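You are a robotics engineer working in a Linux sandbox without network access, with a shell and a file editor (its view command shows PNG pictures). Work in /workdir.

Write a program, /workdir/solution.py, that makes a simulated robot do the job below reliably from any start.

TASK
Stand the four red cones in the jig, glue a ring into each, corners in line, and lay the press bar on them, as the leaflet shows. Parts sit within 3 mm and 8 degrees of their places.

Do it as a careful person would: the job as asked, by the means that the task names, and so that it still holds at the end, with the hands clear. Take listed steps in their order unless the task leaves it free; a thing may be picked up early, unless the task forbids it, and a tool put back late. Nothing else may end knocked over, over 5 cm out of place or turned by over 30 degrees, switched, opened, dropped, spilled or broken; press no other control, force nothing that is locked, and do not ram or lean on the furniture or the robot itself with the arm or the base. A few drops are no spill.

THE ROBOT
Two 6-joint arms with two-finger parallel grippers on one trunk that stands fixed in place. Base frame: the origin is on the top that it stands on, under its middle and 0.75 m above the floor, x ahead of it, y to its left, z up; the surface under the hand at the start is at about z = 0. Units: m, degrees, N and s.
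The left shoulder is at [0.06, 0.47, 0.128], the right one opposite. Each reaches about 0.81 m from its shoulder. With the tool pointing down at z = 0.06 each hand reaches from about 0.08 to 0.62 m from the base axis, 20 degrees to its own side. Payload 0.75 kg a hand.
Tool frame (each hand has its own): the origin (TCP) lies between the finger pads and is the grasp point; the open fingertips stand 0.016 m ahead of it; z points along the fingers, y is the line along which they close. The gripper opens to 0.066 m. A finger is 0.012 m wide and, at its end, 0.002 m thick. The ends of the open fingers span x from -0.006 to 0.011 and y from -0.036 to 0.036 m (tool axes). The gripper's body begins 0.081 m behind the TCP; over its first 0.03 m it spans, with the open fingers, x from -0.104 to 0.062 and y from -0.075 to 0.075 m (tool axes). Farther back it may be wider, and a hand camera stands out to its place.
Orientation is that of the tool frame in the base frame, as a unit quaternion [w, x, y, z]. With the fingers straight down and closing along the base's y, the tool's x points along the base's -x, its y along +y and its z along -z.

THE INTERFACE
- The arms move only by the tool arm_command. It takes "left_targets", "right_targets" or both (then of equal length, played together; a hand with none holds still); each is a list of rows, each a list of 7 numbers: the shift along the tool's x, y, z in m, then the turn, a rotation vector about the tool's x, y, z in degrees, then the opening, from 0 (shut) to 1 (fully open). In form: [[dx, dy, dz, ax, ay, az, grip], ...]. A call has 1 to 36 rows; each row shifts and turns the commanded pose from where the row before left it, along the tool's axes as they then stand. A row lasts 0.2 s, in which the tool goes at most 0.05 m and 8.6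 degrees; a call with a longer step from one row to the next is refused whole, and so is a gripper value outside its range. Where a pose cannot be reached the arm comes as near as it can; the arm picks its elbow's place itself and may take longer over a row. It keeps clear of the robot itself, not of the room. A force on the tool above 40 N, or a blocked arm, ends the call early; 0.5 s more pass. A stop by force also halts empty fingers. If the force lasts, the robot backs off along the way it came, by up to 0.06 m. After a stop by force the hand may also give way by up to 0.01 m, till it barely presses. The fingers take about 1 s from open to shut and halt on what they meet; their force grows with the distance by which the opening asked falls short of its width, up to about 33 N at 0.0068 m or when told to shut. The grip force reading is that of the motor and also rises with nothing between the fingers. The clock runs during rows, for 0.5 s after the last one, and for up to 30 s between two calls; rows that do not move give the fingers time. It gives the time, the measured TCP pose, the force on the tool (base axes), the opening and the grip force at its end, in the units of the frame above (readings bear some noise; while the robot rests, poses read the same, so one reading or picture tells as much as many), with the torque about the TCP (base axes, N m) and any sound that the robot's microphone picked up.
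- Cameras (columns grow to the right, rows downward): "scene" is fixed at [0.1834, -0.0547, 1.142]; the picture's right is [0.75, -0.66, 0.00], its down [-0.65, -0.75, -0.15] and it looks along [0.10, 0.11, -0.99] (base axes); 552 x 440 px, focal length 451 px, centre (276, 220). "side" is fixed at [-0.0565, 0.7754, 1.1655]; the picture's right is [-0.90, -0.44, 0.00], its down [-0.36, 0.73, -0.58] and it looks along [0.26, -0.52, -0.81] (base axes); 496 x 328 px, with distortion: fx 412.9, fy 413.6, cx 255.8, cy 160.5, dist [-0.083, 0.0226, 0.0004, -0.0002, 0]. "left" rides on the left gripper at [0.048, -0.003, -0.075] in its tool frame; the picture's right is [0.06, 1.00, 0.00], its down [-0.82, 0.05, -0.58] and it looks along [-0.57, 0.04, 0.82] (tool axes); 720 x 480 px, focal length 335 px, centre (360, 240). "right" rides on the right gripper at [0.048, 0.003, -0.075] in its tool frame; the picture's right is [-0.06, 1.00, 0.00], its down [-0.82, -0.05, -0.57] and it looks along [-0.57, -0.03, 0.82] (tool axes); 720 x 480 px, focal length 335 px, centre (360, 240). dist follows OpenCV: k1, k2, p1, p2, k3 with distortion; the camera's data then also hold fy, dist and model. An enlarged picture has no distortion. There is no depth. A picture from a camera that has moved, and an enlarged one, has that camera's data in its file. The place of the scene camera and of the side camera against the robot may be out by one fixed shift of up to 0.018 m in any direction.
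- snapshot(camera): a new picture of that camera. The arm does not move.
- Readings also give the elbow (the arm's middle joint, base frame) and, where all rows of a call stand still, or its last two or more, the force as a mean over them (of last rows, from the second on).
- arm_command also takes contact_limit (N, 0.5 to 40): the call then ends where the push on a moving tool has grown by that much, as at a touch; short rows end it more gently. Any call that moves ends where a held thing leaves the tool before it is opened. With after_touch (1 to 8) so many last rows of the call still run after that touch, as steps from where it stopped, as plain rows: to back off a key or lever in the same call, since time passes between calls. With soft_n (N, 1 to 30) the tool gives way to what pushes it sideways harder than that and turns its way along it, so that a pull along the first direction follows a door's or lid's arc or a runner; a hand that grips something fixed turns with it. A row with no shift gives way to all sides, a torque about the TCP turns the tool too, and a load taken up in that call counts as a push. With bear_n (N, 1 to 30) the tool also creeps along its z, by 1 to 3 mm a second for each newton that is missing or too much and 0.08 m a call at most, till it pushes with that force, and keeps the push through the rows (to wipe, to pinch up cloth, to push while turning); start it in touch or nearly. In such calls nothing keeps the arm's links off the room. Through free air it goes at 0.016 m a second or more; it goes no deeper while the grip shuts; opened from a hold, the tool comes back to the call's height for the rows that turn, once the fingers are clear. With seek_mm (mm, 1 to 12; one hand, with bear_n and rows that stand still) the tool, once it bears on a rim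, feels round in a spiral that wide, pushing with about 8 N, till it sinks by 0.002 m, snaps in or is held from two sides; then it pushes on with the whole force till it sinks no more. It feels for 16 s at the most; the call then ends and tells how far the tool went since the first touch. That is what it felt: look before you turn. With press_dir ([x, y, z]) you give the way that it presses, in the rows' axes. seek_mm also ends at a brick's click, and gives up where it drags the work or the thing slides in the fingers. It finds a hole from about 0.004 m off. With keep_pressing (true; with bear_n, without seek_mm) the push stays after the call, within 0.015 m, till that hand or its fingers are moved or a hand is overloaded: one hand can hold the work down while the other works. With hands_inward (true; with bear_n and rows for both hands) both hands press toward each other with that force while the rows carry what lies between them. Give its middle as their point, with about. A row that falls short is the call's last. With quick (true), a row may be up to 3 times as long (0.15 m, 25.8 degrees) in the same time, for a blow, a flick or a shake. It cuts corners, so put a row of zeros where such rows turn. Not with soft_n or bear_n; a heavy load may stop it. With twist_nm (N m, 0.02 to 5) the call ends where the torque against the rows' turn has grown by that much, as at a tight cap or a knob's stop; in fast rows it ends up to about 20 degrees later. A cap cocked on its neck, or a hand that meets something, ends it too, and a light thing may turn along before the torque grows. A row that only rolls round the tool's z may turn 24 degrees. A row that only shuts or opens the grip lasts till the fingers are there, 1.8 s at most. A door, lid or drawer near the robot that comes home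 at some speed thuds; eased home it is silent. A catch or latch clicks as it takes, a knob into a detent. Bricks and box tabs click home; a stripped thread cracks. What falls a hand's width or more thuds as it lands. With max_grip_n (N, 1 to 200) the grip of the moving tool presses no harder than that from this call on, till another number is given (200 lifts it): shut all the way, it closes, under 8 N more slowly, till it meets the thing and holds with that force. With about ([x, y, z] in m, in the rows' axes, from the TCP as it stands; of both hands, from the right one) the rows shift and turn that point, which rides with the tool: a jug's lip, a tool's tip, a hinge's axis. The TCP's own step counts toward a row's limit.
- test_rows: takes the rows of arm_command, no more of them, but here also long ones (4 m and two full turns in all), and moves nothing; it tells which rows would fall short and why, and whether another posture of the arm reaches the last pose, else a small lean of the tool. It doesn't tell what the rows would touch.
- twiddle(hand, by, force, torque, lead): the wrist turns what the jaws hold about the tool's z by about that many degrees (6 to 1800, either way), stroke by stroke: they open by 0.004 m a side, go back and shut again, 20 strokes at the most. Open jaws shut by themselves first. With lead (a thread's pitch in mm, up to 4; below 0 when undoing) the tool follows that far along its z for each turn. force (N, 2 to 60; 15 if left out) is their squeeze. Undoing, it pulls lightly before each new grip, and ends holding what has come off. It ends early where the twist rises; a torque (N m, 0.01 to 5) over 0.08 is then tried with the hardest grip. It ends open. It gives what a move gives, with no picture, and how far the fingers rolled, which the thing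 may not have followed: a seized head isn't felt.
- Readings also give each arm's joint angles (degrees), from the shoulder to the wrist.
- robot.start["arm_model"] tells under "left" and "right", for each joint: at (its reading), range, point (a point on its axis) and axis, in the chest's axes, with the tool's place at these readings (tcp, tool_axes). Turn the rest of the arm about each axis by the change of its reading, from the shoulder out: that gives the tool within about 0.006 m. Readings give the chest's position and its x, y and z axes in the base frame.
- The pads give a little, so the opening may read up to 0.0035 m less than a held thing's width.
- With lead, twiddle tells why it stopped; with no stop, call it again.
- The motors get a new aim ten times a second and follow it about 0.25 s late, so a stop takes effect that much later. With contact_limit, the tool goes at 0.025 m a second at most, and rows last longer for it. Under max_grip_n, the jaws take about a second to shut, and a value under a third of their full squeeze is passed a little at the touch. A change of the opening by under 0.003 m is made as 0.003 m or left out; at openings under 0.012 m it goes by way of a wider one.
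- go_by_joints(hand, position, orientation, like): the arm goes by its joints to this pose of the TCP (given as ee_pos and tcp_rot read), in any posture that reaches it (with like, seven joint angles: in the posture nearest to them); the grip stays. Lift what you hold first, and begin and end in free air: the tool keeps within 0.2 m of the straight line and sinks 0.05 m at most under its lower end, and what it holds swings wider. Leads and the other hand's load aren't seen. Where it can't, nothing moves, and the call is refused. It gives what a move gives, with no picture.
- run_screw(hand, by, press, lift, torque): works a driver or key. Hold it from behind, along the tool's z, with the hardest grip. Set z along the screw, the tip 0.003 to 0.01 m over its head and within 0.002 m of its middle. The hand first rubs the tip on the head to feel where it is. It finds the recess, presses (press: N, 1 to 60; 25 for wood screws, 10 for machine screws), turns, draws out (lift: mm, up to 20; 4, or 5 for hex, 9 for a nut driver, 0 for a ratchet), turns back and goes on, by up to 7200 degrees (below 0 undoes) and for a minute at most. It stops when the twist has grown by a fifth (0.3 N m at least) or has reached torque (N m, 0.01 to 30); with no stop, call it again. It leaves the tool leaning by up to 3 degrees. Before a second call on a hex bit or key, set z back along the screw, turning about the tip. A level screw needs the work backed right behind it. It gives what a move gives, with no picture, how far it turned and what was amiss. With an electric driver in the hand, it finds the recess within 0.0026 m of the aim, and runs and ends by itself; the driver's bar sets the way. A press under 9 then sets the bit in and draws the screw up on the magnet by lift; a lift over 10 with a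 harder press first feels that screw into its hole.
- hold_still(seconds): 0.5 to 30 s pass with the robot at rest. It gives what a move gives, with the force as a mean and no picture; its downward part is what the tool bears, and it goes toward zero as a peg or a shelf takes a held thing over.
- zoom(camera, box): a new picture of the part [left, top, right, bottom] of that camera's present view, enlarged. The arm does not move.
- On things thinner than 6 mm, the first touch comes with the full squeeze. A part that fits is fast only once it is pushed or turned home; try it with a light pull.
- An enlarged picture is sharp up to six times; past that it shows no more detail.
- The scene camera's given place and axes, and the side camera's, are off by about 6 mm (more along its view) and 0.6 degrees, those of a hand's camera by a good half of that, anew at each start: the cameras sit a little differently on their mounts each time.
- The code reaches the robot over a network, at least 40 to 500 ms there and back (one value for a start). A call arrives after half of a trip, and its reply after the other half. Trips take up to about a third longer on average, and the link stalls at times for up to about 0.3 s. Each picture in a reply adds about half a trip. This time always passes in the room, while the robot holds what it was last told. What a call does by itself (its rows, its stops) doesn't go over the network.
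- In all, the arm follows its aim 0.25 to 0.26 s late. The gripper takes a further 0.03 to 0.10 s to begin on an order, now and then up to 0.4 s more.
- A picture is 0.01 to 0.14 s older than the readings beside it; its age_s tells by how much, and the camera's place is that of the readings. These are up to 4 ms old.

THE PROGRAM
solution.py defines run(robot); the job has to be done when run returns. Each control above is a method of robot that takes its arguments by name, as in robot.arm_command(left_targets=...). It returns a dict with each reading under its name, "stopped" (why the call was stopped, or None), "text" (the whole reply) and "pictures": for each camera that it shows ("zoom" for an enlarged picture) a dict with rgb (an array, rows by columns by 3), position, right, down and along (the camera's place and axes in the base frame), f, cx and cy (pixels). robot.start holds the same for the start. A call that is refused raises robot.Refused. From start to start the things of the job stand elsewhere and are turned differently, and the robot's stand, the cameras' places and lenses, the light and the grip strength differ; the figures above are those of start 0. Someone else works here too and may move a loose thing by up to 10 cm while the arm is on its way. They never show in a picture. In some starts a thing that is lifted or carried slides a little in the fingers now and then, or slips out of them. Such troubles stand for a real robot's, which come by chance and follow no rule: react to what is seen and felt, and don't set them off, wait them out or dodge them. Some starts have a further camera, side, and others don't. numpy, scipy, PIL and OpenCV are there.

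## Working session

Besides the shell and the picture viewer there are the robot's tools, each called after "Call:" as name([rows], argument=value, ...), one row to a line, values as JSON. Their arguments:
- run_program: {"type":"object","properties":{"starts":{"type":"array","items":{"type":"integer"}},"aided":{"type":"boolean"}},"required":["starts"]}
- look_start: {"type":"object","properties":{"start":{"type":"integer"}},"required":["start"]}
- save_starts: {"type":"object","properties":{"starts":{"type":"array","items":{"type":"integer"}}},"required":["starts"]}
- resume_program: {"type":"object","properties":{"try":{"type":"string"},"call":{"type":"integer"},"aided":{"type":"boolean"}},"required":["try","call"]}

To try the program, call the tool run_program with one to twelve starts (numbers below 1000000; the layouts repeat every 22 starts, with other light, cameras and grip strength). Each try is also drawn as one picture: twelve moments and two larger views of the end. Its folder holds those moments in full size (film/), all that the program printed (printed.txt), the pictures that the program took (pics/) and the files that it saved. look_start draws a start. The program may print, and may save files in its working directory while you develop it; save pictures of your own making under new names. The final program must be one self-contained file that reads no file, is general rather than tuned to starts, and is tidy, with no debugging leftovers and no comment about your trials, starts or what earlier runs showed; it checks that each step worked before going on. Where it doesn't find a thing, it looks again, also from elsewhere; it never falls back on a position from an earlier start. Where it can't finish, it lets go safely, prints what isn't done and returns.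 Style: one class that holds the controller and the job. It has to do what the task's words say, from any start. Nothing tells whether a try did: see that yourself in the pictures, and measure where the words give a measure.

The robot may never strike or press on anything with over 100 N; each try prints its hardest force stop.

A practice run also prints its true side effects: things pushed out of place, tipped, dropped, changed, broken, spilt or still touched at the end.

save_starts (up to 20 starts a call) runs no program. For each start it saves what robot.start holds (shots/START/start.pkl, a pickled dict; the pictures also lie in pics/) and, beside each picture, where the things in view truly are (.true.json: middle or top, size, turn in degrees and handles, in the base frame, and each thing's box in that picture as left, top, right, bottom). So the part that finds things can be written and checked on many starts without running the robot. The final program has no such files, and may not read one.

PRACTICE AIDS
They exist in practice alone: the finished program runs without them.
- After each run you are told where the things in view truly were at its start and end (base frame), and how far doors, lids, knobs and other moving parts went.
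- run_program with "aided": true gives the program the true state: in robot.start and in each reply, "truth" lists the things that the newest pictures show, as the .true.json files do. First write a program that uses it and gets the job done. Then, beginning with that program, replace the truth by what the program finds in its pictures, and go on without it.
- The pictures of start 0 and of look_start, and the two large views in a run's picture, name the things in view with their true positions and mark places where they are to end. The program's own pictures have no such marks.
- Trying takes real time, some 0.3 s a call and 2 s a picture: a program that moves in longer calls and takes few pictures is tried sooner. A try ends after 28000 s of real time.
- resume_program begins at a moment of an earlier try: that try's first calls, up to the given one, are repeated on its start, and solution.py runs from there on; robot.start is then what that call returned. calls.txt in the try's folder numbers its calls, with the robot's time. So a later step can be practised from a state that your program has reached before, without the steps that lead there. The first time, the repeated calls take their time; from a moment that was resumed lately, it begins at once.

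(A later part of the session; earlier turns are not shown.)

```bash
cd /workdir && cat src/e_arm.py && sed -n 1,260p src/f_core.py
```

```text
# ---------------------------------------------------------------- the arms

SIDE = {"left": 1, "right": -1}
SHOULDER = {hand: np.array([0.0603, 0.47 * side, 0.128]) for hand, side in SIDE.items()}
AXES = np.array([Z, Y, Y, Z, Y, Z])
LINKS = np.array([[0, 0, 0], [0.06, 0, 0.3], [0, 0, 0], [0, 0, 0.3], [0, 0, 0], [0, 0, 0.1998]])
LOWEST = np.array([-170, -100, 20, -170, 10, -168])
HIGHEST = np.array([170, 67, 170, 170, 122, 168])
PLAY = np.array([0.28, 0.52, 0.32, 0.1, 0.08, 0.24])
FULL_OPENING = 0.066
CAMERA_MOUNT = {"left": pose((0.048, -0.003, -0.0743), turn((-28.09, -26.47, 83.63))),
                "right": pose((0.048, 0.003, -0.0743), turn((-26.9, -28.55, 90.22)))}

# Balls that cover the arm, as x, y, z and radius in mm.
UPPER_ARM = np.array([[0, 0, z, 42] for z in (120, 180, 240, 300)] + [[60, 0, 300, 45]]) / 1000
FOREARM = np.array([[0, 0, z, 40] for z in (50, 100, 150, 200, 250, 300)]) / 1000
RAIL = ((14, 10, -96, 16), (9, 34, -96, 16), (4, 58, -96, 16), (11, 69, -87, 7))
GRIPPER = np.array([[x * a, y * b, z, radius] for x, y, z, radius in RAIL for a in (-1, 1) for b in (-1, 1)]
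                   + [[0, 0, z, 36] for z in (-125, -160)] + [[52, 0, -90, 16]]
                   + [[x, y, -120, 25] for x in (-55, -85) for y in (-14, 14)]) / 1000
FINGER = np.array([[3.5 + side * x, y, z, radius] for side in (-1, 1) for x, y, z, radius in
                   ((3, 1.5, 14, 2), (4, 2.5, 6, 3.5), (5.5, 3.5, -4, 5), (7, 5.5, -17, 7),
                    (8.5, 8, -33, 10), (11, 10, -50, 12), (14, 11, -67, 14))]) / 1000


def other_hand(hand):
    return "left" if hand == "right" else "right"


def joint_signs(hand):
    """The left arm's readings are mirrored."""
    return np.where(AXES[:, 2] > 0, -SIDE[hand], 1)


def chain(hand, joints):
    """The frame of each joint, turned, and last the tool's; joints may be a whole path."""
    joints = np.asarray(joints, float)
    turns = np.tile(np.eye(4), joints.shape + (1, 1))
    rotations = turn((joints[..., None] * AXES).reshape(-1, 3))
    turns[..., :3, :3] = rotations.reshape(joints.shape + (3, 3))
    frames, frame = [], pose(SHOULDER[hand])
    for k, link in enumerate(LINKS):
        frames.append(frame @ turns[..., k, :, :])
        frame = frames[-1] @ pose(link)
    return frames + [frame]


def solve_arm(hand, tool):
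    """Joint angles for a tool pose, with elbow up and wrist bent forward; None out of reach."""
    wrist = tool[:3, 3] - LINKS[5, 2] * tool[:3, 2] - SHOULDER[hand]
    upper, fore, distance = norm(LINKS[1]), LINKS[3, 2], norm(wrist)
    if not 0.03 < distance < upper + fore:
        return None
    opening = np.arccos((upper ** 2 + distance ** 2 - fore ** 2) / (2 * upper * distance))
    bend = np.arccos((distance ** 2 - upper ** 2 - fore ** 2) / (2 * upper * fore))
    crook = angle_between(LINKS[1], Z)
    arm = [heading(wrist), angle_between(wrist, Z) - np.degrees(opening) - crook,
           np.degrees(bend) + crook]
    rest = (turn(arm[0] * Z) @ turn((arm[1] + arm[2]) * Y)).T @ tool[:3, :3]
    twist, pitch = heading(rest[:, 2]), angle_between(rest[:, 2], Z)
    roll = heading((turn(twist * Z) @ turn(pitch * Y)).T @ rest[:, 0])
    return np.array(arm + [twist, pitch, roll])


def leeway(joints):
    """Degrees left to the nearest joint limit."""
    return np.minimum(joints - LOWEST, HIGHEST - joints).min()


def finger_balls(width):
    ball = FINGER + [0, width / 2, 0, 0]
    return np.vstack([ball, ball * [1, -1, 1, 1]])


def placed_balls(frames, balls):
    """The balls in the base frame, for each of the frames."""
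    centres = np.einsum("...ij,kj->...ki", frames[..., :3, :3], balls[:, :3])
    radii = np.broadcast_to(balls[:, 3:], centres.shape[:-1] + (1,))
    return np.concatenate([centres + frames[..., None, :3, 3], radii], -1)


def gap_to_model(parts, place, balls):
    """A lower bound of each ball's distance from a model."""
    local = carry(inv(place), balls[..., :3])
    gaps = np.full(local.shape[:-1], 0.06)
    for part in parts:
        low, high = part.corners.min(0) - 0.1, part.corners.max(0) + 0.1
        near = ((local > low) & (local < high)).all(-1)
        outside = (local[near] @ part.planes[:, :3].T + part.planes[:, 3]).max(1)
        gaps[near] = np.minimum(gaps[near], outside - balls[near][:, 3])
    return gaps


def paced(hand, path, speed):
    """The path cut into rows, gently sped up and slowed down; speed 1 is a brisk pace."""
    tools = chain(hand, path)[-1]
    turns = Rotation.from_matrix(tools[:-1, :3, :3].transpose(0, 2, 1) @ tools[1:, :3, :3])
    effort = np.max([norm(np.diff(tools[:, :3, 3], axis=0), axis=1) / 0.034,
                     np.degrees(turns.magnitude()) / 6.2,
                     abs(np.diff(path, axis=0)).max(1) / 8], axis=0)
    effort = np.r_[0, np.cumsum(effort / speed + 1e-6)]
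    for count in itertools.count(1):
        steps = np.minimum(1, np.minimum(np.arange(1, count + 1), np.arange(count, 0, -1)) / 3)
        if steps.sum() >= effort[-1]:
            marks = np.cumsum(steps) / steps.sum() * effort[-1]
            return np.stack([np.interp(marks, effort, angles) for angles in path.T], 1)


# ---------------------------------------------------------------- the controller

JOINT_DOUBT = spread(0.5, 0.6, 0.6, 1.8, 1.6, 3.2)
SLACK = spread(0.5, 0.5, 0.5, 1.8, 1.8, 1.8)
FIT_NOISE = spread(0.2, 0.2, 0.2, 0.3, 0.3, 0.3)
ON_BENCH = spread(0.2, 0.2, 14, 14, 14, 0.3)
IN_HAND = spread(7, 7, 7, 5, 5, 5)
CREEP = spread(0.3, 0.3, 0.3, 0.2, 0.2, 0.2)
MARGIN = 0.022
STAND_OFF = 0.075
WITHDRAWAL = 0.055
PARKED = np.array([0.0, -22, 82, 0, 112, 0])
LOOKOUTS = [("right", (0.28, -0.3, 0.25), 35), ("left", (0.3, 0.3, 0.25), -35),
            ("right", (0.38, -0.47, 0.22), 0), ("right", (0.2, -0.12, 0.25), 70),
            ("left", (0.3, 0.1, 0.26), -55)]
SEAT_HEIGHT = {"cone": 0.1165, "ring": 0.1005, "bar": 0.1165}
RING_BITE = 0.0055
RING_ORDER = (3, 2, 1, 0)
MOST_TROUBLES = 5


def seats_of(label, socket):
    """The poses on the jig, all as good as each other, in which a part is to end."""
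    y, turns = (0, (0, 180)) if label == "bar" else (SOCKET_Y[socket], range(0, 360, 60))
    return [pose((0, y, SEAT_HEIGHT[label]), turn(yaw * Z)) for yaw in turns]


def glue_spot(socket, direction):
    """The middle of a cone's seat in a flat or a corner, on the jig."""
    radius = 0.0286 if direction % 60 == 0 else 0.0318
    return carry(seats_of("cone", socket)[0] @ spin(direction * Z), [radius, 0, -0.0044])


def pinch(height, yaw, slant, pad, roll=0):
    """The tool's pose on a thing, with a point (x, z) of the pads at a height on its axis."""
    return pose((0, 0, height), tool_axes(yaw, slant, roll)) @ pose((-pad[0], 0, -pad[1]))


def ring_pinch(slant):
    """Across two flats, with just the fingers' ends below the rim."""
    lean = np.radians(abs(slant))
    return pinch(0.016, 30, slant, (0.0045, 0.016 - (RING_BITE - 0.0045 * np.sin(lean)) / np.cos(lean)))


# How each kind is handled: the grasps and the turns about its axis that give others, both with a
# cost; the grip's width and force; the heights above its seat at which it arrives and is let go.
HEXAGONAL = [(0, yaw) for yaw in range(0, 360, 60)]
GRIPS = {
    "cone": Record(grasps=[(abs(slant - 65) / 2 + roll / 6, pinch(-0.0325, 0, slant, (pad, 0.004), roll))
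                           for slant in (58, 71, 85, 100) for roll, pad in ((0, -0.0045), (180, 0.0135))],
                   turns=HEXAGONAL, opening=FULL_OPENING, widths=(0.045, 0.063), force=15,
                   hover=0.075, release=0.005),
    "bottle": Record(grasps=[(4 * abs(68 - slant), pinch(0.043, 0, slant, (0.004, 0.004)))
                             for slant in (52, 60, 68, 74)],
                     turns=[(60 * abs(np.sin(2 * yaw)) + 50 * abs(np.sin(yaw)), np.degrees(yaw))
                            for yaw in np.radians(range(0, 360, 15))],
                     opening=FULL_OPENING, widths=(0.015, 0.04), force=14,
                     hover=0.04, release=-0.001),
    "ring": Record(grasps=[(abs(slant - 8) / 2, ring_pinch(slant)) for slant in (-28, -15, 0, 15, 30, 42)],
                   turns=HEXAGONAL, opening=FULL_OPENING, widths=(0.052, 0.061), force=12,
                   hover=0.045, release=RING_BITE + 0.001),
    "bar": Record(grasps=[(abs(slant - 15), pinch(0.039, 90, slant, (0.0045, 0.009)))
                          for slant in (0, 8, 16, 28, 40)],
                  turns=[(0, 0), (0, 180)], opening=0.036, widths=(0.014, 0.023), force=200,
                  hover=0.06, release=0.001),
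}


class Assembly:
    """The robot's belief about the bench, its moves and the job.

    The belief is a Kalman filter over a tree of frames: hands, cameras and things, each placed
    in its parent. A step that goes wrong raises RuntimeError and is tried again after a new look.
    """

    def __init__(self, robot):
        self.robot = robot
        self.nodes, self.arms, self.slots = {}, {}, {}
        self.seated, self.dots, self.glued = {}, [[] for _ in SOCKET_Y], False
        self.doubt = np.zeros((0, 0))
        self.random = np.random.default_rng(0)
        pictures = robot.start["pictures"]
        self.white = {camera: white_of(pictures[camera]) for camera in ("scene", *SIDE)}
        self.lenses = {camera: lens_of(pictures[camera]) for camera in self.white}
        self.set_node("scene camera", None, camera_pose(pictures["scene"]),
                      spread(0.7, 0.7, 0.6, 11, 11, 12))
        for hand in SIDE:
            self.arms[hand] = Record(offsets=np.zeros(6), grip=1.0, load=None, shunned=[])
            self.set_doubt(hand + " joints", JOINT_DOUBT)
            self.set_node(hand, None, np.eye(4), SLACK)
            self.set_node(hand + " camera", hand, CAMERA_MOUNT[hand],
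                          spread(0.3, 0.3, 0.3, 2.7, 2.7, 2.7))
        self.take_readings(robot.start)
        for hand in SIDE:
            self.restart_command(hand)

    # ------------------------------------------------------------ belief

    def set_doubt(self, name, doubt):
        if name not in self.slots:
            self.slots[name] = slice(len(self.doubt), len(self.doubt) + 6)
            self.doubt = np.pad(self.doubt, (0, 6))
        slot = self.slots[name]
        self.doubt[slot], self.doubt[:, slot] = 0, 0
        self.doubt[slot, slot] = doubt

    def add_doubt(self, name, doubt):
        self.doubt[self.slots[name], self.slots[name]] += doubt

    def set_node(self, name, parent, local, doubt, wander=IN_HAND):
        """wander is how far the thing may have strayed when it isn't seen where it should be."""
        self.nodes[name] = Record(parent=parent, local=local, wander=wander)
        self.set_doubt(name, doubt)

    def things(self, sort=None):
        return [name for name in self.nodes if label_of(name) in ([sort] if sort else KINDS)]

    def loose(self, sort=None):
        return [name for name in self.things(sort) if self.nodes[name].parent is None and name != "jig"]

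    def joints(self, hand):
        return self.arms[hand].reading + self.arms[hand].offsets

    def place(self, name):
        """A frame's pose in the base frame."""
        if name is None:
            return np.eye(4)
        node = self.nodes[name]
        above = chain(name, self.joints(name))[-1] if name in SIDE else self.place(node.parent)
        return above @ node.local

    def seen_from(self, origin, name):
        return inv(self.place(origin)) @ self.place(name)

    def slopes(self, name, origin=None):
        """Derivative, by the filter's state, of a frame's twist against another frame."""
        slopes = np.zeros((6, len(self.doubt)))
        if name in SIDE:
            back = inv(self.place(name))
            slopes[:, self.slots[name + " joints"]] = np.transpose(
                [adjoint(back @ frame)[:, :3] @ axis
                 for frame, axis in zip(chain(name, self.joints(name)), AXES)])
        elif self.nodes[name].parent:
            slopes = adjoint(inv(self.nodes[name].local)) @ self.slopes(self.nodes[name].parent)
        slopes[:, self.slots[name]] += np.eye(6)
        if origin:
            slopes -= adjoint(self.seen_from(name, origin)) @ self.slopes(origin)
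        return slopes

    def doubt_between(self, origin, name):
        slopes = self.slopes(name, origin)
        return slopes @ self.doubt @ slopes.T + FIT_NOISE

    def hand_over(self, name, parent, doubt, wander=IN_HAND):
        """From now on the thing rides with another frame."""
        change = np.eye(len(self.doubt))
        change[self.slots[name]] = self.slopes(name, parent)
        self.doubt = change @ self.doubt @ change.T
        self.nodes[name] = Record(parent=parent, local=self.seen_from(parent, name), wander=wander)
        self.add_doubt(name, doubt)

    def weigh(self, camera, name, fit):
        """The change of state that a fit calls for, the doubt it removes and how odd it is."""
        noise = FIT_NOISE * (max(0, 0.8 - fit.share) / 0.06) ** 2
        if name not in SIDE:
            depth = np.r_[0, 0, 0, 1000 * kind_of(name).rough * inv(fit.relative)[:3, 3]]
            noise += np.outer(depth, depth)
        slopes, prior = self.slopes(name, camera), inv(self.doubt_between(camera, name) + noise)
        miss = to_twist(inv(self.seen_from(camera, name)) @ fit.relative)
        left = inv(fit.information + prior)
        twist = left @ (fit.information @ miss + fit.pull)
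        gain = self.doubt @ slopes.T @ prior
        return gain @ twist, gain @ (inv(prior) - left) @ gain.T, twist @ prior @ twist

    def absorb(self, camera, name, fit, wanted=True):
        """Takes a fit into the belief, unless it is too odd to be true; tells which.

        The odd fit of a wanted thing means that it has strayed or, on the jig, that the hand has.
        """
        change, removed, oddness = self.weigh(camera, name, fit)
        if oddness > 22:
            hand = self.nodes[camera].parent
            if name == "jig" or name in self.seated.values():
                if hand and oddness < 150:
                    self.add_doubt(hand, 4 * SLACK)
            elif wanted:
                self.add_doubt(name, 4 * self.nodes[name].wander)
            change, removed, oddness = self.weigh(camera, name, fit)
            if oddness > 45:
                return False
        self.doubt -= (removed + removed.T) / 2
        for other, node in self.nodes.items():
            node.local = node.local @ from_twist(change[self.slots[other]])
        for hand, arm in self.arms.items():
            arm.offsets = arm.offsets + change[self.slots[hand + " joints"]]
        return True

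    def fade_slack(self, hand, degrees):
        """What the joint offsets don't explain holds only near the posture where it was seen."""
        kept, slot = np.exp(-degrees / 150), self.slots[hand]
        self.nodes[hand].local = from_twist(kept * to_twist(self.nodes[hand].local))
        self.doubt[slot] *= kept
        self.doubt[:, slot] *= kept
        self.add_doubt(hand, (1 - kept ** 2) * SLACK)

    # ------------------------------------------------------------ looking

    def view_of(self, camera, picture):
        view = make_view(picture, self.white[camera], self.place(camera + " camera"))
        view.source, view.camera = camera, camera + " camera"
        balls = np.vstack([self.arm_balls(hand) for hand in SIDE if hand != camera])
        view.balls = np.c_[carry(inv(view.frame), balls[:, :3]), balls[:, 3] + 0.004]
        return view

    def snapshot(self, camera):
        return self.view_of(camera, self.robot.snapshot(camera=camera)["pictures"][camera])

    def zoom(self, camera, points):
        """An enlarged picture that shows the points."""
        lens = Record(frame=self.place(camera + " camera"), **self.lenses[camera])
        pixels, size = pixel_of(lens, points), lens.size
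        half = np.clip((np.ptp(pixels, axis=0) / size).max() * 1.25, 1 / 4, 1) * size / 2
        middle = np.clip((pixels.min(0) + pixels.max(0)) / 2, half, size - half)
        box = [int(round(edge)) for edge in (*(middle - half), *(middle + half))]
        return self.view_of(camera, self.robot.zoom(camera=camera, box=box)["pictures"]["zoom"])

    def blockers(self, view, name):
        """What may hide a thing in a view, with its pose relative to the camera."""
        models = [(kind_of(other).parts, self.seen_from(view.camera, other))
                  for other in self.things() if other != name]
        if view.source in SIDE:
            models.append((finger_shadow(self.arms[view.source].width),
                           self.seen_from(view.camera, view.source)))
        return models

    def observe(self, view, name, wanted=False):
        """Corrects the belief by a thing's edges. None if they are out of sight, False if amiss.

        A wanted thing is also searched for farther from where it should be.
        """
        sort, blockers = kind_of(name), self.blockers(view, name)
        guess, doubt = self.seen_from(view.camera, name), self.doubt_between(view.camera, name)
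        if (visible_edges(view, sort.parts, guess, blockers).colours != "any").sum() < sort.least:
            return None
        fit = fit_model(view, sort.parts, guess, 2 * doubt, blockers, sort.usual + 0.13, 6)
        if fit.share < sort.usual + 0.05 and (wanted or name == "jig"):
            doubt = 6 * doubt + (name != "jig") * self.nodes[name].wander
            wider = fit_model(view, sort.parts, guess, doubt, blockers, sort.usual + 0.05, 10)
            if wider.share > fit.share + 0.08 and wider.count > fit.count:
                fit = wider
        if fit.share < (0.72 if wanted else 0.85) * sort.usual or fit.count < 0.7 * sort.least:
            return False
        return self.absorb(view.camera, name, fit, wanted)

    def look(self, camera, name, *others):
        """Takes a picture in which the thing must show; the others are used if they do."""
        view = self.snapshot(camera)
        for other in others:
            self.observe(view, other)
        if not self.observe(view, name, True):
```

```bash
cd /workdir && sed -n 260,520p src/f_core.py
```

```text
        if not self.observe(view, name, True):
            raise RuntimeError(f"the {name} is not where it should be")

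    def look_closely(self, camera, point, span, *names):
        """Uses what an enlarged picture round a point shows of the things; gives that picture."""
        view = self.zoom(camera, point + block(*[(-span, span)] * 2, [0]))
        view.seen = [name for name in names if self.observe(view, name)]
        return view

    def match_spot(self, camera, sort, spot):
        """The best fit, in an enlarged picture, of a thing that lies on the bench at a spot."""
        span = 1.2 * norm(carry(sort.rest, sort.balls[:, :3]), axis=1).max()
        view = self.zoom(camera, spot + block((-span, span), (-span, span), [sort.height]))
        blockers, into = self.blockers(view, None), adjoint(inv(sort.rest))
        doubt = into @ (ON_BENCH + spread(0.6, 0.6, 0, 0, 0, 10)) @ into.T
        fits = []
        for yaw in sort.headings:
            guess = inv(view.frame) @ pose(spot, turn(yaw * Z)) @ sort.rest
            fits.append(fit_model(view, sort.parts, guess, doubt, blockers, tries=0))
            if len(fits) >= 4 and max(fit.share for fit in fits) > sort.usual:
                break
        return max(fits, key=lambda fit: fit.merit * (fit.count >= 20))

    def set_on_bench(self, name, place, looseness):
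        """Believes a thing to rest on the bench at about a place, as flat as it can lie."""
        rest = kind_of(name).rest
        level = place @ inv(rest)
        level = pose(level[:3, 3] * [1, 1, 0], turn(heading(level[:, 0]) * Z))
        into = adjoint(inv(rest))
        doubt = spread(0.2, 0.2, looseness, looseness, looseness, 0.3)
        self.set_node(name, None, level @ rest, into @ doubt @ into.T, into @ ON_BENCH @ into.T)

    def is_free(self, spot):
        """Whether no known thing, and no part of the robot, takes up a spot on the bench."""
        ball = np.array([[spot[0], spot[1], 0.012, 0.008]])
        models = [(kind_of(name).parts, self.place(name)) for name in self.things()]
        return all(gap_to_model(parts, place, ball)[0] > 0 for parts, place in models + self.stands())

    def missing(self, *labels):
        return [name for label in labels for name in names_of(label) if name not in self.nodes]

    def discover(self, view, label):
        """Adds the things of a kind that the view shows and that are still missing."""
        sort, fits = KINDS[label], []
        for spot in colour_spots(view, sort.colour, sort.height, sort.radius):
            wanted = len(self.missing(label))
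            if sum(fit.share > sort.usual for fit in fits) >= wanted or len(fits) > wanted + 5:
                break
            top = carry(inv(view.frame), [spot + sort.height * Z])
            if self.is_free(spot) and not behind_balls(view, top)[0]:
                fits.append(self.match_spot(view.source, sort, spot))
        for fit in sorted(fits, key=lambda fit: -fit.share):
            if self.missing(label) and fit.share > 0.8 * sort.usual and fit.count >= 20:
                name, place = self.missing(label)[0], self.place(view.camera) @ fit.relative
                if self.is_free((place @ inv(sort.rest))[:3, 3]):
                    self.set_on_bench(name, place, 100)
                    self.absorb(view.camera, name, fit)

    def calibrate_camera(self, hand):
        """Finds how the hand's camera sits, from the fingertips that it sees."""
        view = self.snapshot(hand)
        fit = fit_model(view, fingertips(self.arms[hand].width), self.seen_from(view.camera, hand),
                        self.doubt_between(view.camera, hand), good=0.9)
        if fit.share > 0.6:
            self.absorb(view.camera, hand, fit)
        return view

    # ------------------------------------------------------------ keeping clear

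    def arm_balls(self, hand, joints=None):
        frames = chain(hand, self.joints(hand) if joints is None else joints)
        return np.concatenate([placed_balls(frames[1], UPPER_ARM), placed_balls(frames[3], FOREARM),
                               placed_balls(frames[6], GRIPPER),
                               placed_balls(frames[6], finger_balls(self.arms[hand].width))], -2)

    def stands(self):
        return [(STAND, np.eye(4))] + [(BASE, pose(SHOULDER[hand] * [1, 1, 0])) for hand in SIDE]

    def gaps(self, hand, path, touched=(), load=None):
        """For each posture and obstacle, the least distance from the arm and its load to it.

        Fingers and load may come near the touched things. load is a thing and its pose in the hand.
        """
        path = np.atleast_2d(path)
        balls, as_read = (self.arm_balls(hand, path - k * self.arms[hand].offsets) for k in (0, 1))
        upper, body = len(UPPER_ARM), len(UPPER_ARM) + len(FOREARM) + len(GRIPPER)
        if load:
            carried = placed_balls(chain(hand, path)[-1] @ load[1], kind_of(load[0]).balls)
            balls = np.concatenate([balls, carried], 1)
        checks = [(parts, place, balls[:, upper:]) for parts, place in self.stands()]
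        checks += [(FLOOR, np.eye(4), balls[:, :body if "bench" in touched else None]),
                   (NO_ENTRY, pose(SHOULDER[hand] * [1, 1, 0]), as_read[:, upper + len(FOREARM):])]
        if "jig" in self.nodes:
            bench = pose(self.place("jig")[:3, 3])
            checks += [(WALLS, bench, balls), (LEAFLET, bench, balls[:, :body])]
        for name in self.things():
            if name != self.arms[hand].load and not (load and name == load[0]):
                checks.append((kind_of(name).parts, self.place(name),
                               balls[:, :body if name in touched else None]))
        other = self.arm_balls(other_hand(hand))
        apart = norm(balls[:, :body, None, :3] - other[:, :3], axis=-1)
        apart = (apart - balls[:, :body, None, 3] - other[:, 3]).min((1, 2)) - 0.02
        return np.stack([gap_to_model(*check).min(1) for check in checks] + [apart], 1)

    def posture(self, hand, tool):
        """The joint angles that bring the tool to a pose; None if the arm can't take them."""
        joints = solve_arm(hand, tool @ inv(self.nodes[hand].local))
        return None if joints is None or leeway(joints) < 0 else joints

    def strain(self, hand, tools, touched=(), load=None):
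        """A cost of passing through these tool poses, once the other arm is out of the way.

        It is high near joint limits and obstacles, and where the arm has been stopped before.
        """
        path = [self.posture(hand, tool) for tool in tools]
        if any(joints is None for joints in path) or abs(np.diff(path, axis=0)).max(initial=0) > 45:
            return np.inf
        gaps, room = self.gaps(hand, path, touched, load).min(0)[:-1], leeway(np.array(path))
        if gaps.min() < 0 or room < 3:
            return np.inf
        failures = sum(abs(path - joints).max(1).min() < 12 for joints in self.arms[hand].shunned)
        return 150 * ((ramp(-gaps, -0.025, 0) ** 2).sum() + ramp(-room, -20, 0) ** 2 + failures)

    def load_of(self, hand):
        name = self.arms[hand].load
        return name and (name, self.nodes[name].local)

    def route(self, hand, goal):
        """A path of joint angles to the goal that keeps clear of everything.

        The straight way and ways over the top are tried first; the best is then bent at random.
        """
        start, load = self.joints(hand), self.load_of(hand)
        ends = self.gaps(hand, [start, goal], load=load)

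        def rated(stops):
            path = np.vstack([np.linspace(a, b, 2 + int(abs(b - a).max() / 2))
                              for a, b in zip((start, *stops), (*stops, goal))])
            gone = np.r_[0, np.cumsum(abs(np.diff(path, axis=0)).max(1))][:, None]
            wanted = np.minimum(ends[0] + (gone - 3) / 1200, ends[1] + (gone[-1] - gone - 3) / 1200)
            gaps = self.gaps(hand, path, load=load)
            lack = (wanted.clip(max=MARGIN) - gaps).clip(min=0) * 1000
            touches = (gaps < np.minimum(0.004, ends.min(0) - 0.002)).any()
            return Record(stops=stops, path=path, touches=touches, clear=lack.max() < 2,
                          cost=(lack ** 2 * (1 + 9 * ramp(-gaps, -0.012, 0))).sum()
                          + 500 * touches + gone[-1, 0] / 2)

        def lifted(end, height):
            joints = self.posture(hand, raised(chain(hand, end)[-1], height))
            return end if joints is None else joints

        best = rated(np.linspace(start, goal, 6)[1:-1])
        for heights in itertools.product((0, 0.05, 0.11, 0.17), repeat=2):
            if not best.clear:
                option = rated(np.linspace(*map(lifted, (start, goal), heights), 4))
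                best = min(best, option, key=lambda way: way.cost)
        for trial in range(900):
            if best.clear and not best.touches or trial >= 300 and not best.touches:
                return best.path
            moved = self.random.random((4, 1)) < 0.4
            bend = moved * self.random.standard_normal(6) * self.random.choice((2, 5, 12))
            option = rated(np.clip(best.stops + bend, LOWEST, HIGHEST))
            best = min(best, option, key=lambda way: way.cost)
        raise RuntimeError(f"the {hand} arm finds no free way")

    # ------------------------------------------------------------ moving

    def take_readings(self, reply):
        for hand, arm in self.arms.items():
            w, x, y, z = reply[hand + "_tcp_rot"]
            arm.tool = pose(reply[hand + "_ee_pos"], Rotation.from_quat([x, y, z, w]).as_matrix())
            arm.width = reply[hand + "_gripper_width"]
            arm.reading = np.delete(reply[hand + "_joint angles"], 2) * joint_signs(hand)
            finer = solve_arm(hand, arm.tool)
            if finer is not None and abs(finer - arm.reading).max() < 0.6:
                arm.reading = finer

    def restart_command(self, hand):
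        """At the start and after a stop, the commanded pose is the measured one."""
        arm = self.arms[hand]
        arm.command, arm.commanded_tool, arm.lean = arm.reading, arm.tool, np.zeros(6)

    def send(self, hand, rows, **options):
        arm = self.arms[hand]
        before = arm.reading
        reply = self.robot.arm_command(**{hand + "_targets": rows}, **options)
        self.take_readings(reply)
        self.fade_slack(hand, abs(arm.reading - before).sum())
        if arm.load:
            self.add_doubt(arm.load, CREEP)
        if reply["stopped"] or "out of reach" in reply["text"]:
            self.restart_command(hand)
            arm.shunned.append(self.joints(hand))
            raise RuntimeError(f"the {hand} arm was stopped: {reply['stopped'] or 'out of reach'}")

    def play(self, hand, path, speed=1.0):
        """Runs the arm along a path of joint angles.

        Each joint's command leads by the play that friction leaves it, on the side to which it
        last moved, and by the sag that the joint shows now.
        """
        arm = self.arms[hand]
        aim = self.joints(hand)
        sag = arm.command - aim - PLAY * arm.lean
        rows = []
        for joints in paced(hand, path, speed):
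            moves = abs(joints - aim) > 0.07
            arm.lean = np.where(moves, np.sign(joints - aim), arm.lean)
            aim = np.where(moves, joints, aim)
            arm.command = aim + sag + PLAY * arm.lean
            goal = chain(hand, arm.command)[-1]
            whole = inv(arm.commanded_tool) @ goal
            pieces = 1 + int(max(norm(whole[:3, 3]) / 0.049, norm(rotvec(whole)) / 8.5))
            for tool in between(arm.commanded_tool, goal, pieces):
                step = inv(arm.commanded_tool) @ tool
                rows.append([*map(float, step[:3, 3]), *map(float, rotvec(step)), arm.grip])
                arm.commanded_tool = tool
        for first in range(0, len(rows), 36):
            self.send(hand, rows[first:first + 36])

    def travel(self, hand, tool, speed=1.0):
        """Goes to a tool pose by a free way."""
        goal = self.posture(hand, tool)
        if goal is None:
            raise RuntimeError(f"the {hand} arm can't reach there")
        self.play(hand, self.route(hand, goal), speed)

    def glide(self, hand, *tools, speed=0.5):
        """Goes through tool poses in straight lines."""
        path, last = [self.joints(hand)], self.place(hand)
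        for tool in tools:
            count = 1 + int(max(norm(tool[:3, 3] - last[:3, 3]) / 0.01, norm(rotvec(inv(last) @ tool)) / 3))
            path += [solve_arm(hand, step @ inv(self.nodes[hand].local))
                     for step in between(last, tool, count)]
            last = tool
        if any(joints is None or leeway(joints) < -3 for joints in path[1:]):
            raise RuntimeError(f"the {hand} arm can't reach there")
        self.play(hand, np.array(path), speed)

    def miss(self, hand, tool):
        """How far the hand is from a tool pose, in mm."""
        twist = to_twist(inv(tool) @ self.place(hand))
        return norm(twist[3:]) + 0.7 * norm(twist[:3])

    def settle(self, hand, tool, within, speed=0.5):
        """Glides to a tool pose and corrects till it is within so many mm."""
        for _ in range(5):
            self.glide(hand, tool, speed=speed)
            if self.miss(hand, tool) < within:
                break

    def set_grip(self, hand, opening, **options):
        arm = self.arms[hand]
        if arm.grip != opening / FULL_OPENING:
            arm.grip = opening / FULL_OPENING
            self.send(hand, [[0, 0, 0, 0, 0, 0, arm.grip]] * 2, **options)
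```

```bash
cd /workdir && cat src/g_job.py
```

```text
    # ------------------------------------------------------------ finding things

    def park(self, *hands):
        for hand in hands:
            if abs(self.joints(hand) - PARKED).max() > 5:
                self.play(hand, self.route(hand, PARKED))

    def review(self, view):
        """Forgets the loose things that have gone from their places and looks for all missing."""
        if "jig" in self.nodes:
            self.observe(view, "jig")
        for name in self.loose() if view.source == "scene" else ():
            self.add_doubt(name, 0.01 * self.nodes[name].wander)
            if not self.observe(view, name):
                near = self.zoom("scene", carry(self.place(name), kind_of(name).balls[:, :3]))
                if self.observe(near, name) is False:
                    del self.nodes[name]
        for label in KINDS:
            self.discover(view, label)

    def survey(self):
        """Looks with the scene camera, then from above with the hands', till all is found."""
        self.review(self.snapshot("scene"))
        if self.missing(*KINDS):
            self.park(*SIDE)
            self.review(self.snapshot("scene"))
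        for hand, spot, yaw in LOOKOUTS:
            if self.missing(*KINDS):
                self.travel(hand, pose(spot, tool_axes(yaw, -15)))
                self.review(self.snapshot(hand))
                self.review(self.snapshot("scene"))
                self.park(hand)
        if self.missing(*KINDS):
            raise RuntimeError("found no " + ", ".join(self.missing(*KINDS)))

    def calibrate_arm(self, hand):
        """Finds how the arm's readings are out, from the bench as its camera sees it."""
        side = SIDE[hand]
        for spot, yaw, pitch in (((-0.03, 0.22, 0.24), -70, -5), ((0, 0.3, 0.2), 10, -25)):
            spot = self.place("jig")[:3, 3] + np.multiply(spot, [1, side, 1])
            self.travel(hand, pose(spot, tool_axes(yaw * side, pitch)))
            view = self.snapshot(hand)
            for name in self.things():
                self.observe(view, name)
        self.park(hand)

    # ------------------------------------------------------------ taking and setting down

    def best_grasp(self, label, onward):
        """The easiest way to take a loose thing of a kind; onward adds the cost of what follows."""
        grip, options = GRIPS[label], []
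        for hand, (awkward, style) in itertools.product(SIDE, grip.grasps):
            ways = []
            for name, (cost, yaw) in itertools.product(self.loose(label), grip.turns):
                tool = self.place(name) @ spin(yaw * Z) @ style
                if tool[2, 2] < -0.2:
                    tools = [tool @ pose(-STAND_OFF * Z), tool, raised(tool, 0.03)]
                    cost += awkward + self.strain(hand, tools, (name, "bench"))
                    if cost < np.inf:
                        cost += 0.15 * abs(self.posture(hand, tool) - PARKED).sum()
                        ways.append(Record(cost=cost, hand=hand, name=name, grasp=spin(yaw * Z) @ style))
            options += sorted(ways, key=lambda way: way.cost)[:1]
        best = Record(cost=np.inf)
        for way in sorted(options, key=lambda way: way.cost):
            if way.cost < best.cost:
                way.cost += onward(way.hand, way.name, way.grasp)
                best = min(best, way, key=lambda way: way.cost)
        if best.cost == np.inf:
            raise RuntimeError(f"neither hand has a way to take a {label}")
        return best.hand, best.name, best.grasp

    def pick(self, label, onward):
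        """Grips a thing of a kind, looking at it all the way in, and lifts it; gives the hand."""
        grip = GRIPS[label]
        for hand in SIDE:
            self.set_grip(hand, grip.opening)
        self.survey()
        for _ in range(4):
            hand, name, grasp = self.best_grasp(label, onward)
            self.park(other_hand(hand))
            planned = self.place(name)
            self.travel(hand, planned @ grasp @ pose(-STAND_OFF * Z))
            self.look(hand, name, "jig")
            if norm(to_twist(inv(planned) @ self.place(name))) < 25:
                break
        else:
            raise RuntimeError(f"the {name} doesn't stay in one place")
        self.settle(hand, self.place(name) @ grasp @ pose(-0.032 * Z), 2.5)
        self.look(hand, name)
        for _ in range(3):
            self.settle(hand, self.place(name) @ grasp, 1.5)
            self.look(hand, name)
            if norm((inv(grasp) @ self.seen_from(name, hand))[:3, 3]) < 0.002:
                break
        arm = self.arms[hand]
        self.set_grip(hand, 0, max_grip_n=grip.force)
        if not grip.widths[0] < arm.width < grip.widths[1]:
            raise RuntimeError(f"the fingers missed the {name}")
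        arm.load, arm.source = name, self.seen_from("jig", name)
        self.hand_over(name, hand, spread(2, 2, 2, 1.5, 1.5, 1.5))
        self.glide(hand, raised(self.place(hand), 0.03))
        self.look(hand, name)
        return hand

    def best_seat(self, hand, name, grasp, socket):
        """The cost of the easiest seat for a thing held so, with no finger in glue, and that seat."""
        label, options = label_of(name), []
        grip, touched = GRIPS[label], ["jig", *self.seated.values()]
        if label == "ring":
            touched = [self.seated["cone", socket]]
        for seat in seats_of(label, socket):
            tools = [raised(self.place("jig") @ seat, height) @ grasp
                     for height in np.linspace(grip.hover, grip.release, 3)]
            cost = self.strain(hand, tools, touched, (name, inv(grasp)))
            if cost < np.inf:
                cost += self.way_back(hand, tools[-1], touched)[0]
                cost += 0.15 * abs(self.posture(hand, tools[0]) - PARKED).sum()
                fingers = heading((seat @ grasp)[:3, 1])
                cost += 300 * (label == "ring" and any(abs(wrap(fingers - dot, 180)) < 20
                                                       for dot in self.dots[socket]))
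            options.append((cost, seat))
        return min(options, key=lambda option: option[0])

    def fetch(self, label, socket):
        """Takes a thing of a kind to above its seat; gives the hand and the seat."""
        hand = self.pick(label, lambda *way: self.best_seat(*way, socket)[0])
        name, held = self.load_of(hand)
        cost, seat = self.best_seat(hand, name, inv(held), socket)
        if cost == np.inf:
            raise RuntimeError(f"the {name} can't be brought to its seat as it is held")
        self.hover(hand, seat, GRIPS[label].hover)
        return hand, seat

    def tool_for(self, hand, seat, height):
        """The tool pose that holds the hand's load at a height above a pose on the jig."""
        return raised(self.place("jig") @ seat, height) @ inv(self.load_of(hand)[1])

    def look_at_load(self, hand):
        """The hand's camera looks, and the scene camera at the nozzle and at the bar's holes."""
        name = self.arms[hand].load
        self.look(hand, name, "jig", *self.things("cone"))
        for point in carry(self.place(name), CLOSE_UPS.get(name, np.zeros((0, 3)))):
            self.look_closely("scene", point, 0.08, "jig", *self.things("cone"), name)

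    def hover(self, hand, seat, height):
        self.travel(hand, self.tool_for(hand, seat, height), 0.7)
        self.look_at_load(hand)

    def bring(self, hand, seat, height, within):
        """Moves the load to a height above a pose on the jig, till it is seen there."""
        for _ in range(4):
            self.settle(hand, self.tool_for(hand, seat, height), within)
            self.look_at_load(hand)
            if self.miss(hand, self.tool_for(hand, seat, height)) < within + 1.5:
                break

    def way_back(self, hand, tool, touched):
        """The cost of the easiest way for the open hand to draw back, and that way."""
        ways = []
        for swing in (0, 15, -15, 30, -30):
            swung = pose(tool[:3, 3], turn(swing * Z) @ tool[:3, :3])
            way = between(tool, swung @ pose(-WITHDRAWAL * Z), 3)
            ways.append((self.strain(hand, way, touched) + abs(swing), way))
        return min(ways, key=lambda way: way[0])

    def let_go(self, hand, name, *touched):
        """Opens the hand round a thing and draws it back."""
        self.arms[hand].load = None
        self.set_grip(hand, GRIPS[label_of(name)].opening)
        self.glide(hand, *self.way_back(hand, self.place(hand), (name, *touched))[1])

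    def release(self, hand, socket, seat):
        """Lets the load drop into its seat, draws back and checks that it sits there."""
        name = self.arms[hand].load
        self.set_node(name, "jig", seat, spread(2, 2, 3, 2, 2, 2))
        self.let_go(hand, name, "jig", *self.seated.values())
        try:
            self.look(hand, name, "jig", *self.seated.values())
            miss = inv(seat) @ self.nodes[name].local
            if norm(miss[:3, 3]) > 0.004 or norm(rotvec(miss)) > 7:
                raise RuntimeError(f"the {name} doesn't sit right")
        except RuntimeError:
            del self.nodes[name]
            raise
        self.set_node(name, "jig", seat, spread(0.3, 0.3, 0.5, 0.4, 0.4, 0.4))
        self.seated[label_of(name), socket] = name

    def put_back(self, hand):
        """Sets the load down where it was taken from."""
        name, source = self.arms[hand].load, self.arms[hand].source
        self.hover(hand, source, 0.04)
        self.bring(hand, source, 0.012, 2.5)
        self.settle(hand, self.tool_for(hand, source, -0.001), 3, 0.3)
        self.hand_over(name, None, spread(3, 3, 3, 2, 2, 2))
        self.let_go(hand, name, "bench")
        self.look(hand, name)

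    # ------------------------------------------------------------ the steps

    def stand_cone(self, socket):
        hand, seat = self.fetch("cone", socket)
        self.bring(hand, seat, 0.03, 3)
        self.settle(hand, self.tool_for(hand, seat, GRIPS["cone"].release), 2.5)
        self.release(hand, socket, seat)

    def best_dabs(self, hand, socket, grasp):
        """The cost of the easiest way to dab two opposite spots of a seat, and the bottle's poses.

        The nozzle leans along the seat, so that the glue lands on it from any height. The flats
        across the jig are best left free for the fingers that bring the ring.
        """
        options, cone = [], self.seated["cone", socket]
        for yaw, tilt, roll in itertools.product(range(0, 360, 30), (35, 45, 55, 65), range(-50, 51, 25)):
            axes = tool_axes(yaw, tilt, roll - heading(grasp[:3, 2]))
            dabs = {spot: pose(glue_spot(socket, spot), axes) @ inv(NOZZLE)
                    for spot in ((yaw - 90) % 360, (yaw + 90) % 360)}
            tools = [raised(self.place("jig") @ dab, height) @ grasp
                     for height in (0.03, 0) for dab in dabs.values()]
            cost = self.strain(hand, tools, [cone], ("bottle", inv(grasp)))
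            if cost < np.inf:
                cost += 0.15 * abs(self.posture(hand, tools[0]) - self.joints(hand)).sum()
            options.append((cost + (tilt - 35) ** 2 / 12 + 30 * (yaw % 60 == 0) + 100 * (0 in dabs), dabs))
        return min(options, key=lambda option: option[0])

    def dots_on(self, socket):
        """The headings of the flats and corners of a cone's seat that show a dot of glue."""
        cone = self.seated["cone", socket]
        view = self.look_closely("scene", self.place(cone)[:3, 3], 0.05, cone)
        patch = np.dstack(np.meshgrid(np.arange(-5, 6.1, 0.5), np.arange(-7, 7.1, 0.5), [0.0])) / 1000
        dots = []
        for spot in range(0, 360, 30):
            points = carry(self.place("jig") @ pose(glue_spot(socket, spot), turn(spot * Z)), patch)
            if look_up(colour_map(view, "white"), pixel_of(view, points)).sum() / 4 > 14:
                dots.append(spot)
        return dots

    def glue_cone(self, hand, socket, height):
        """Brings the nozzle down to a height above two spots of a cone's seat."""
        cost, dabs = self.best_dabs(hand, socket, inv(self.load_of(hand)[1]))
        if cost == np.inf:
            raise RuntimeError("the nozzle can't be brought to the seat")
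        self.hover(hand, between(*dabs.values(), 2)[0], 0.035)
        for spot, dab in dabs.items():
            if spot not in self.dots[socket]:
                self.bring(hand, dab, 0.016, 2)
                self.settle(hand, self.tool_for(hand, dab, height), 2.5, 0.3)
                self.glide(hand, self.tool_for(hand, dab, 0.019))
        self.glide(hand, raised(self.place(hand), 0.02))

    def bare_cones(self, least):
        """Looks into the cones; gives those with fewer dots of glue, in the order of the rings."""
        self.park(*SIDE)
        self.dots = [self.dots_on(socket) for socket in range(4)]
        return [socket for socket in RING_ORDER if len(self.dots[socket]) < least]

    def glue_cones(self):
        bare = self.bare_cones(2)

        def onward(hand, name, grasp):
            return sum(self.best_dabs(hand, socket, grasp)[0] for socket in {min(bare), max(bare)})

        if bare:
            hand = self.pick("bottle", onward)
            for height, least in ((0.001, 2), (-0.001, 1), (-0.003, 1)):
                for socket in bare:
                    self.glue_cone(hand, socket, height)
                bare = bare and self.bare_cones(least)
            if bare:
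                raise RuntimeError("no glue shows on a seat")
            self.glued = True
            self.put_back(hand)
        self.glued = True

    def seat_ring(self, socket):
        hand, seat = self.fetch("ring", socket)
        self.bring(hand, seat, 0.02, 2)
        self.settle(hand, self.tool_for(hand, seat, GRIPS["ring"].release), 1.5, 0.3)
        self.release(hand, socket, seat)

    def hole_misses(self):
        """Where the underside of each of the bar's holes is from the top of its pin."""
        holes = carry(self.seen_from("jig", "bar"), HOLES)
        return holes - np.sign(holes[:, 1:2]) * PIN_Y * Y - PIN_TOP * Z

    def lay_bar(self):
        hand, seat = self.fetch("bar", 0)
        level = PIN_TOP - SEAT_HEIGHT["bar"] - HOLES[0, 2]
        self.bring(hand, seat, level + 0.012, 2)
        for _ in range(8):
            for _ in range(10):
                self.glide(hand, self.tool_for(hand, seat, level + 0.005), speed=0.3)
                if norm(self.hole_misses()[:, :2], axis=1).max() < 0.0012:
                    break
            self.look_at_load(hand)
            if norm(self.hole_misses()[:, :2], axis=1).max() < 0.0018:
                self.glide(hand, self.tool_for(hand, seat, level - 0.008), speed=0.2)
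                self.add_doubt("bar", spread(1.5, 0.3, 0.5, 1, 1, 2))
                self.look_at_load(hand)
                if self.hole_misses()[:, 2].max() < -0.003:
                    break
        else:
            raise RuntimeError("the bar doesn't go onto the pins")
        self.glide(hand, self.tool_for(hand, seat, GRIPS["bar"].release), speed=0.2)
        self.release(hand, 0, seat)

    # ------------------------------------------------------------ the job

    def left_to_do(self):
        """The steps that aren't done, in their order, each with what it is called."""
        steps = [(f"stand a cone in socket {socket + 1}", partial(self.stand_cone, socket))
                 for socket in range(4) if ("cone", socket) not in self.seated]
        if not self.glued:
            steps.append(("put glue on the cones' seats", self.glue_cones))
        steps += [(f"set a ring into cone {socket + 1}", partial(self.seat_ring, socket))
                  for socket in RING_ORDER if ("ring", socket) not in self.seated]
        if ("bar", 0) not in self.seated:
            steps.append(("lay the press bar on the rings", self.lay_bar))
        return steps

    def prepare(self):
        self.take_readings(self.robot.hold_still(seconds=0.5))
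        for hand in SIDE:
            self.calibrate_camera(hand)
        self.park(*SIDE)
        self.survey()
        for hand in SIDE:
            self.calibrate_arm(hand)

    def recover(self):
        """After a trouble: draws the hands back, puts back what they hold and parks them."""
        self.take_readings(self.robot.hold_still(seconds=1.0))
        for hand, arm in self.arms.items():
            if arm.load and arm.width < GRIPS[label_of(arm.load)].widths[0] / 2:
                del self.nodes[arm.load]
                arm.load = None
            if arm.load:
                self.glide(hand, raised(self.place(hand), 0.05))
                self.put_back(hand)
            elif self.gaps(hand, self.joints(hand)).min() < MARGIN:
                self.set_grip(hand, max(arm.grip * FULL_OPENING, min(arm.width + 0.012, FULL_OPENING)))
                self.glide(hand, *self.way_back(hand, self.place(hand), (*self.things(), "bench"))[1])
        self.park(*SIDE)

    def work(self):
        self.prepare()
        troubles, mended = 0, True
        while self.left_to_do() and troubles < MOST_TROUBLES:
            try:
                if not mended:
                    self.recover()
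                    mended = True
                self.left_to_do()[0][1]()
            except (RuntimeError, self.robot.Refused) as trouble:
                print("Trying again:", trouble)
                troubles, mended = troubles + 1, False
        self.park(*SIDE)
        for step, _ in self.left_to_do():
            print("Not done:", step)


def run(robot):
    Assembly(robot).work()
```

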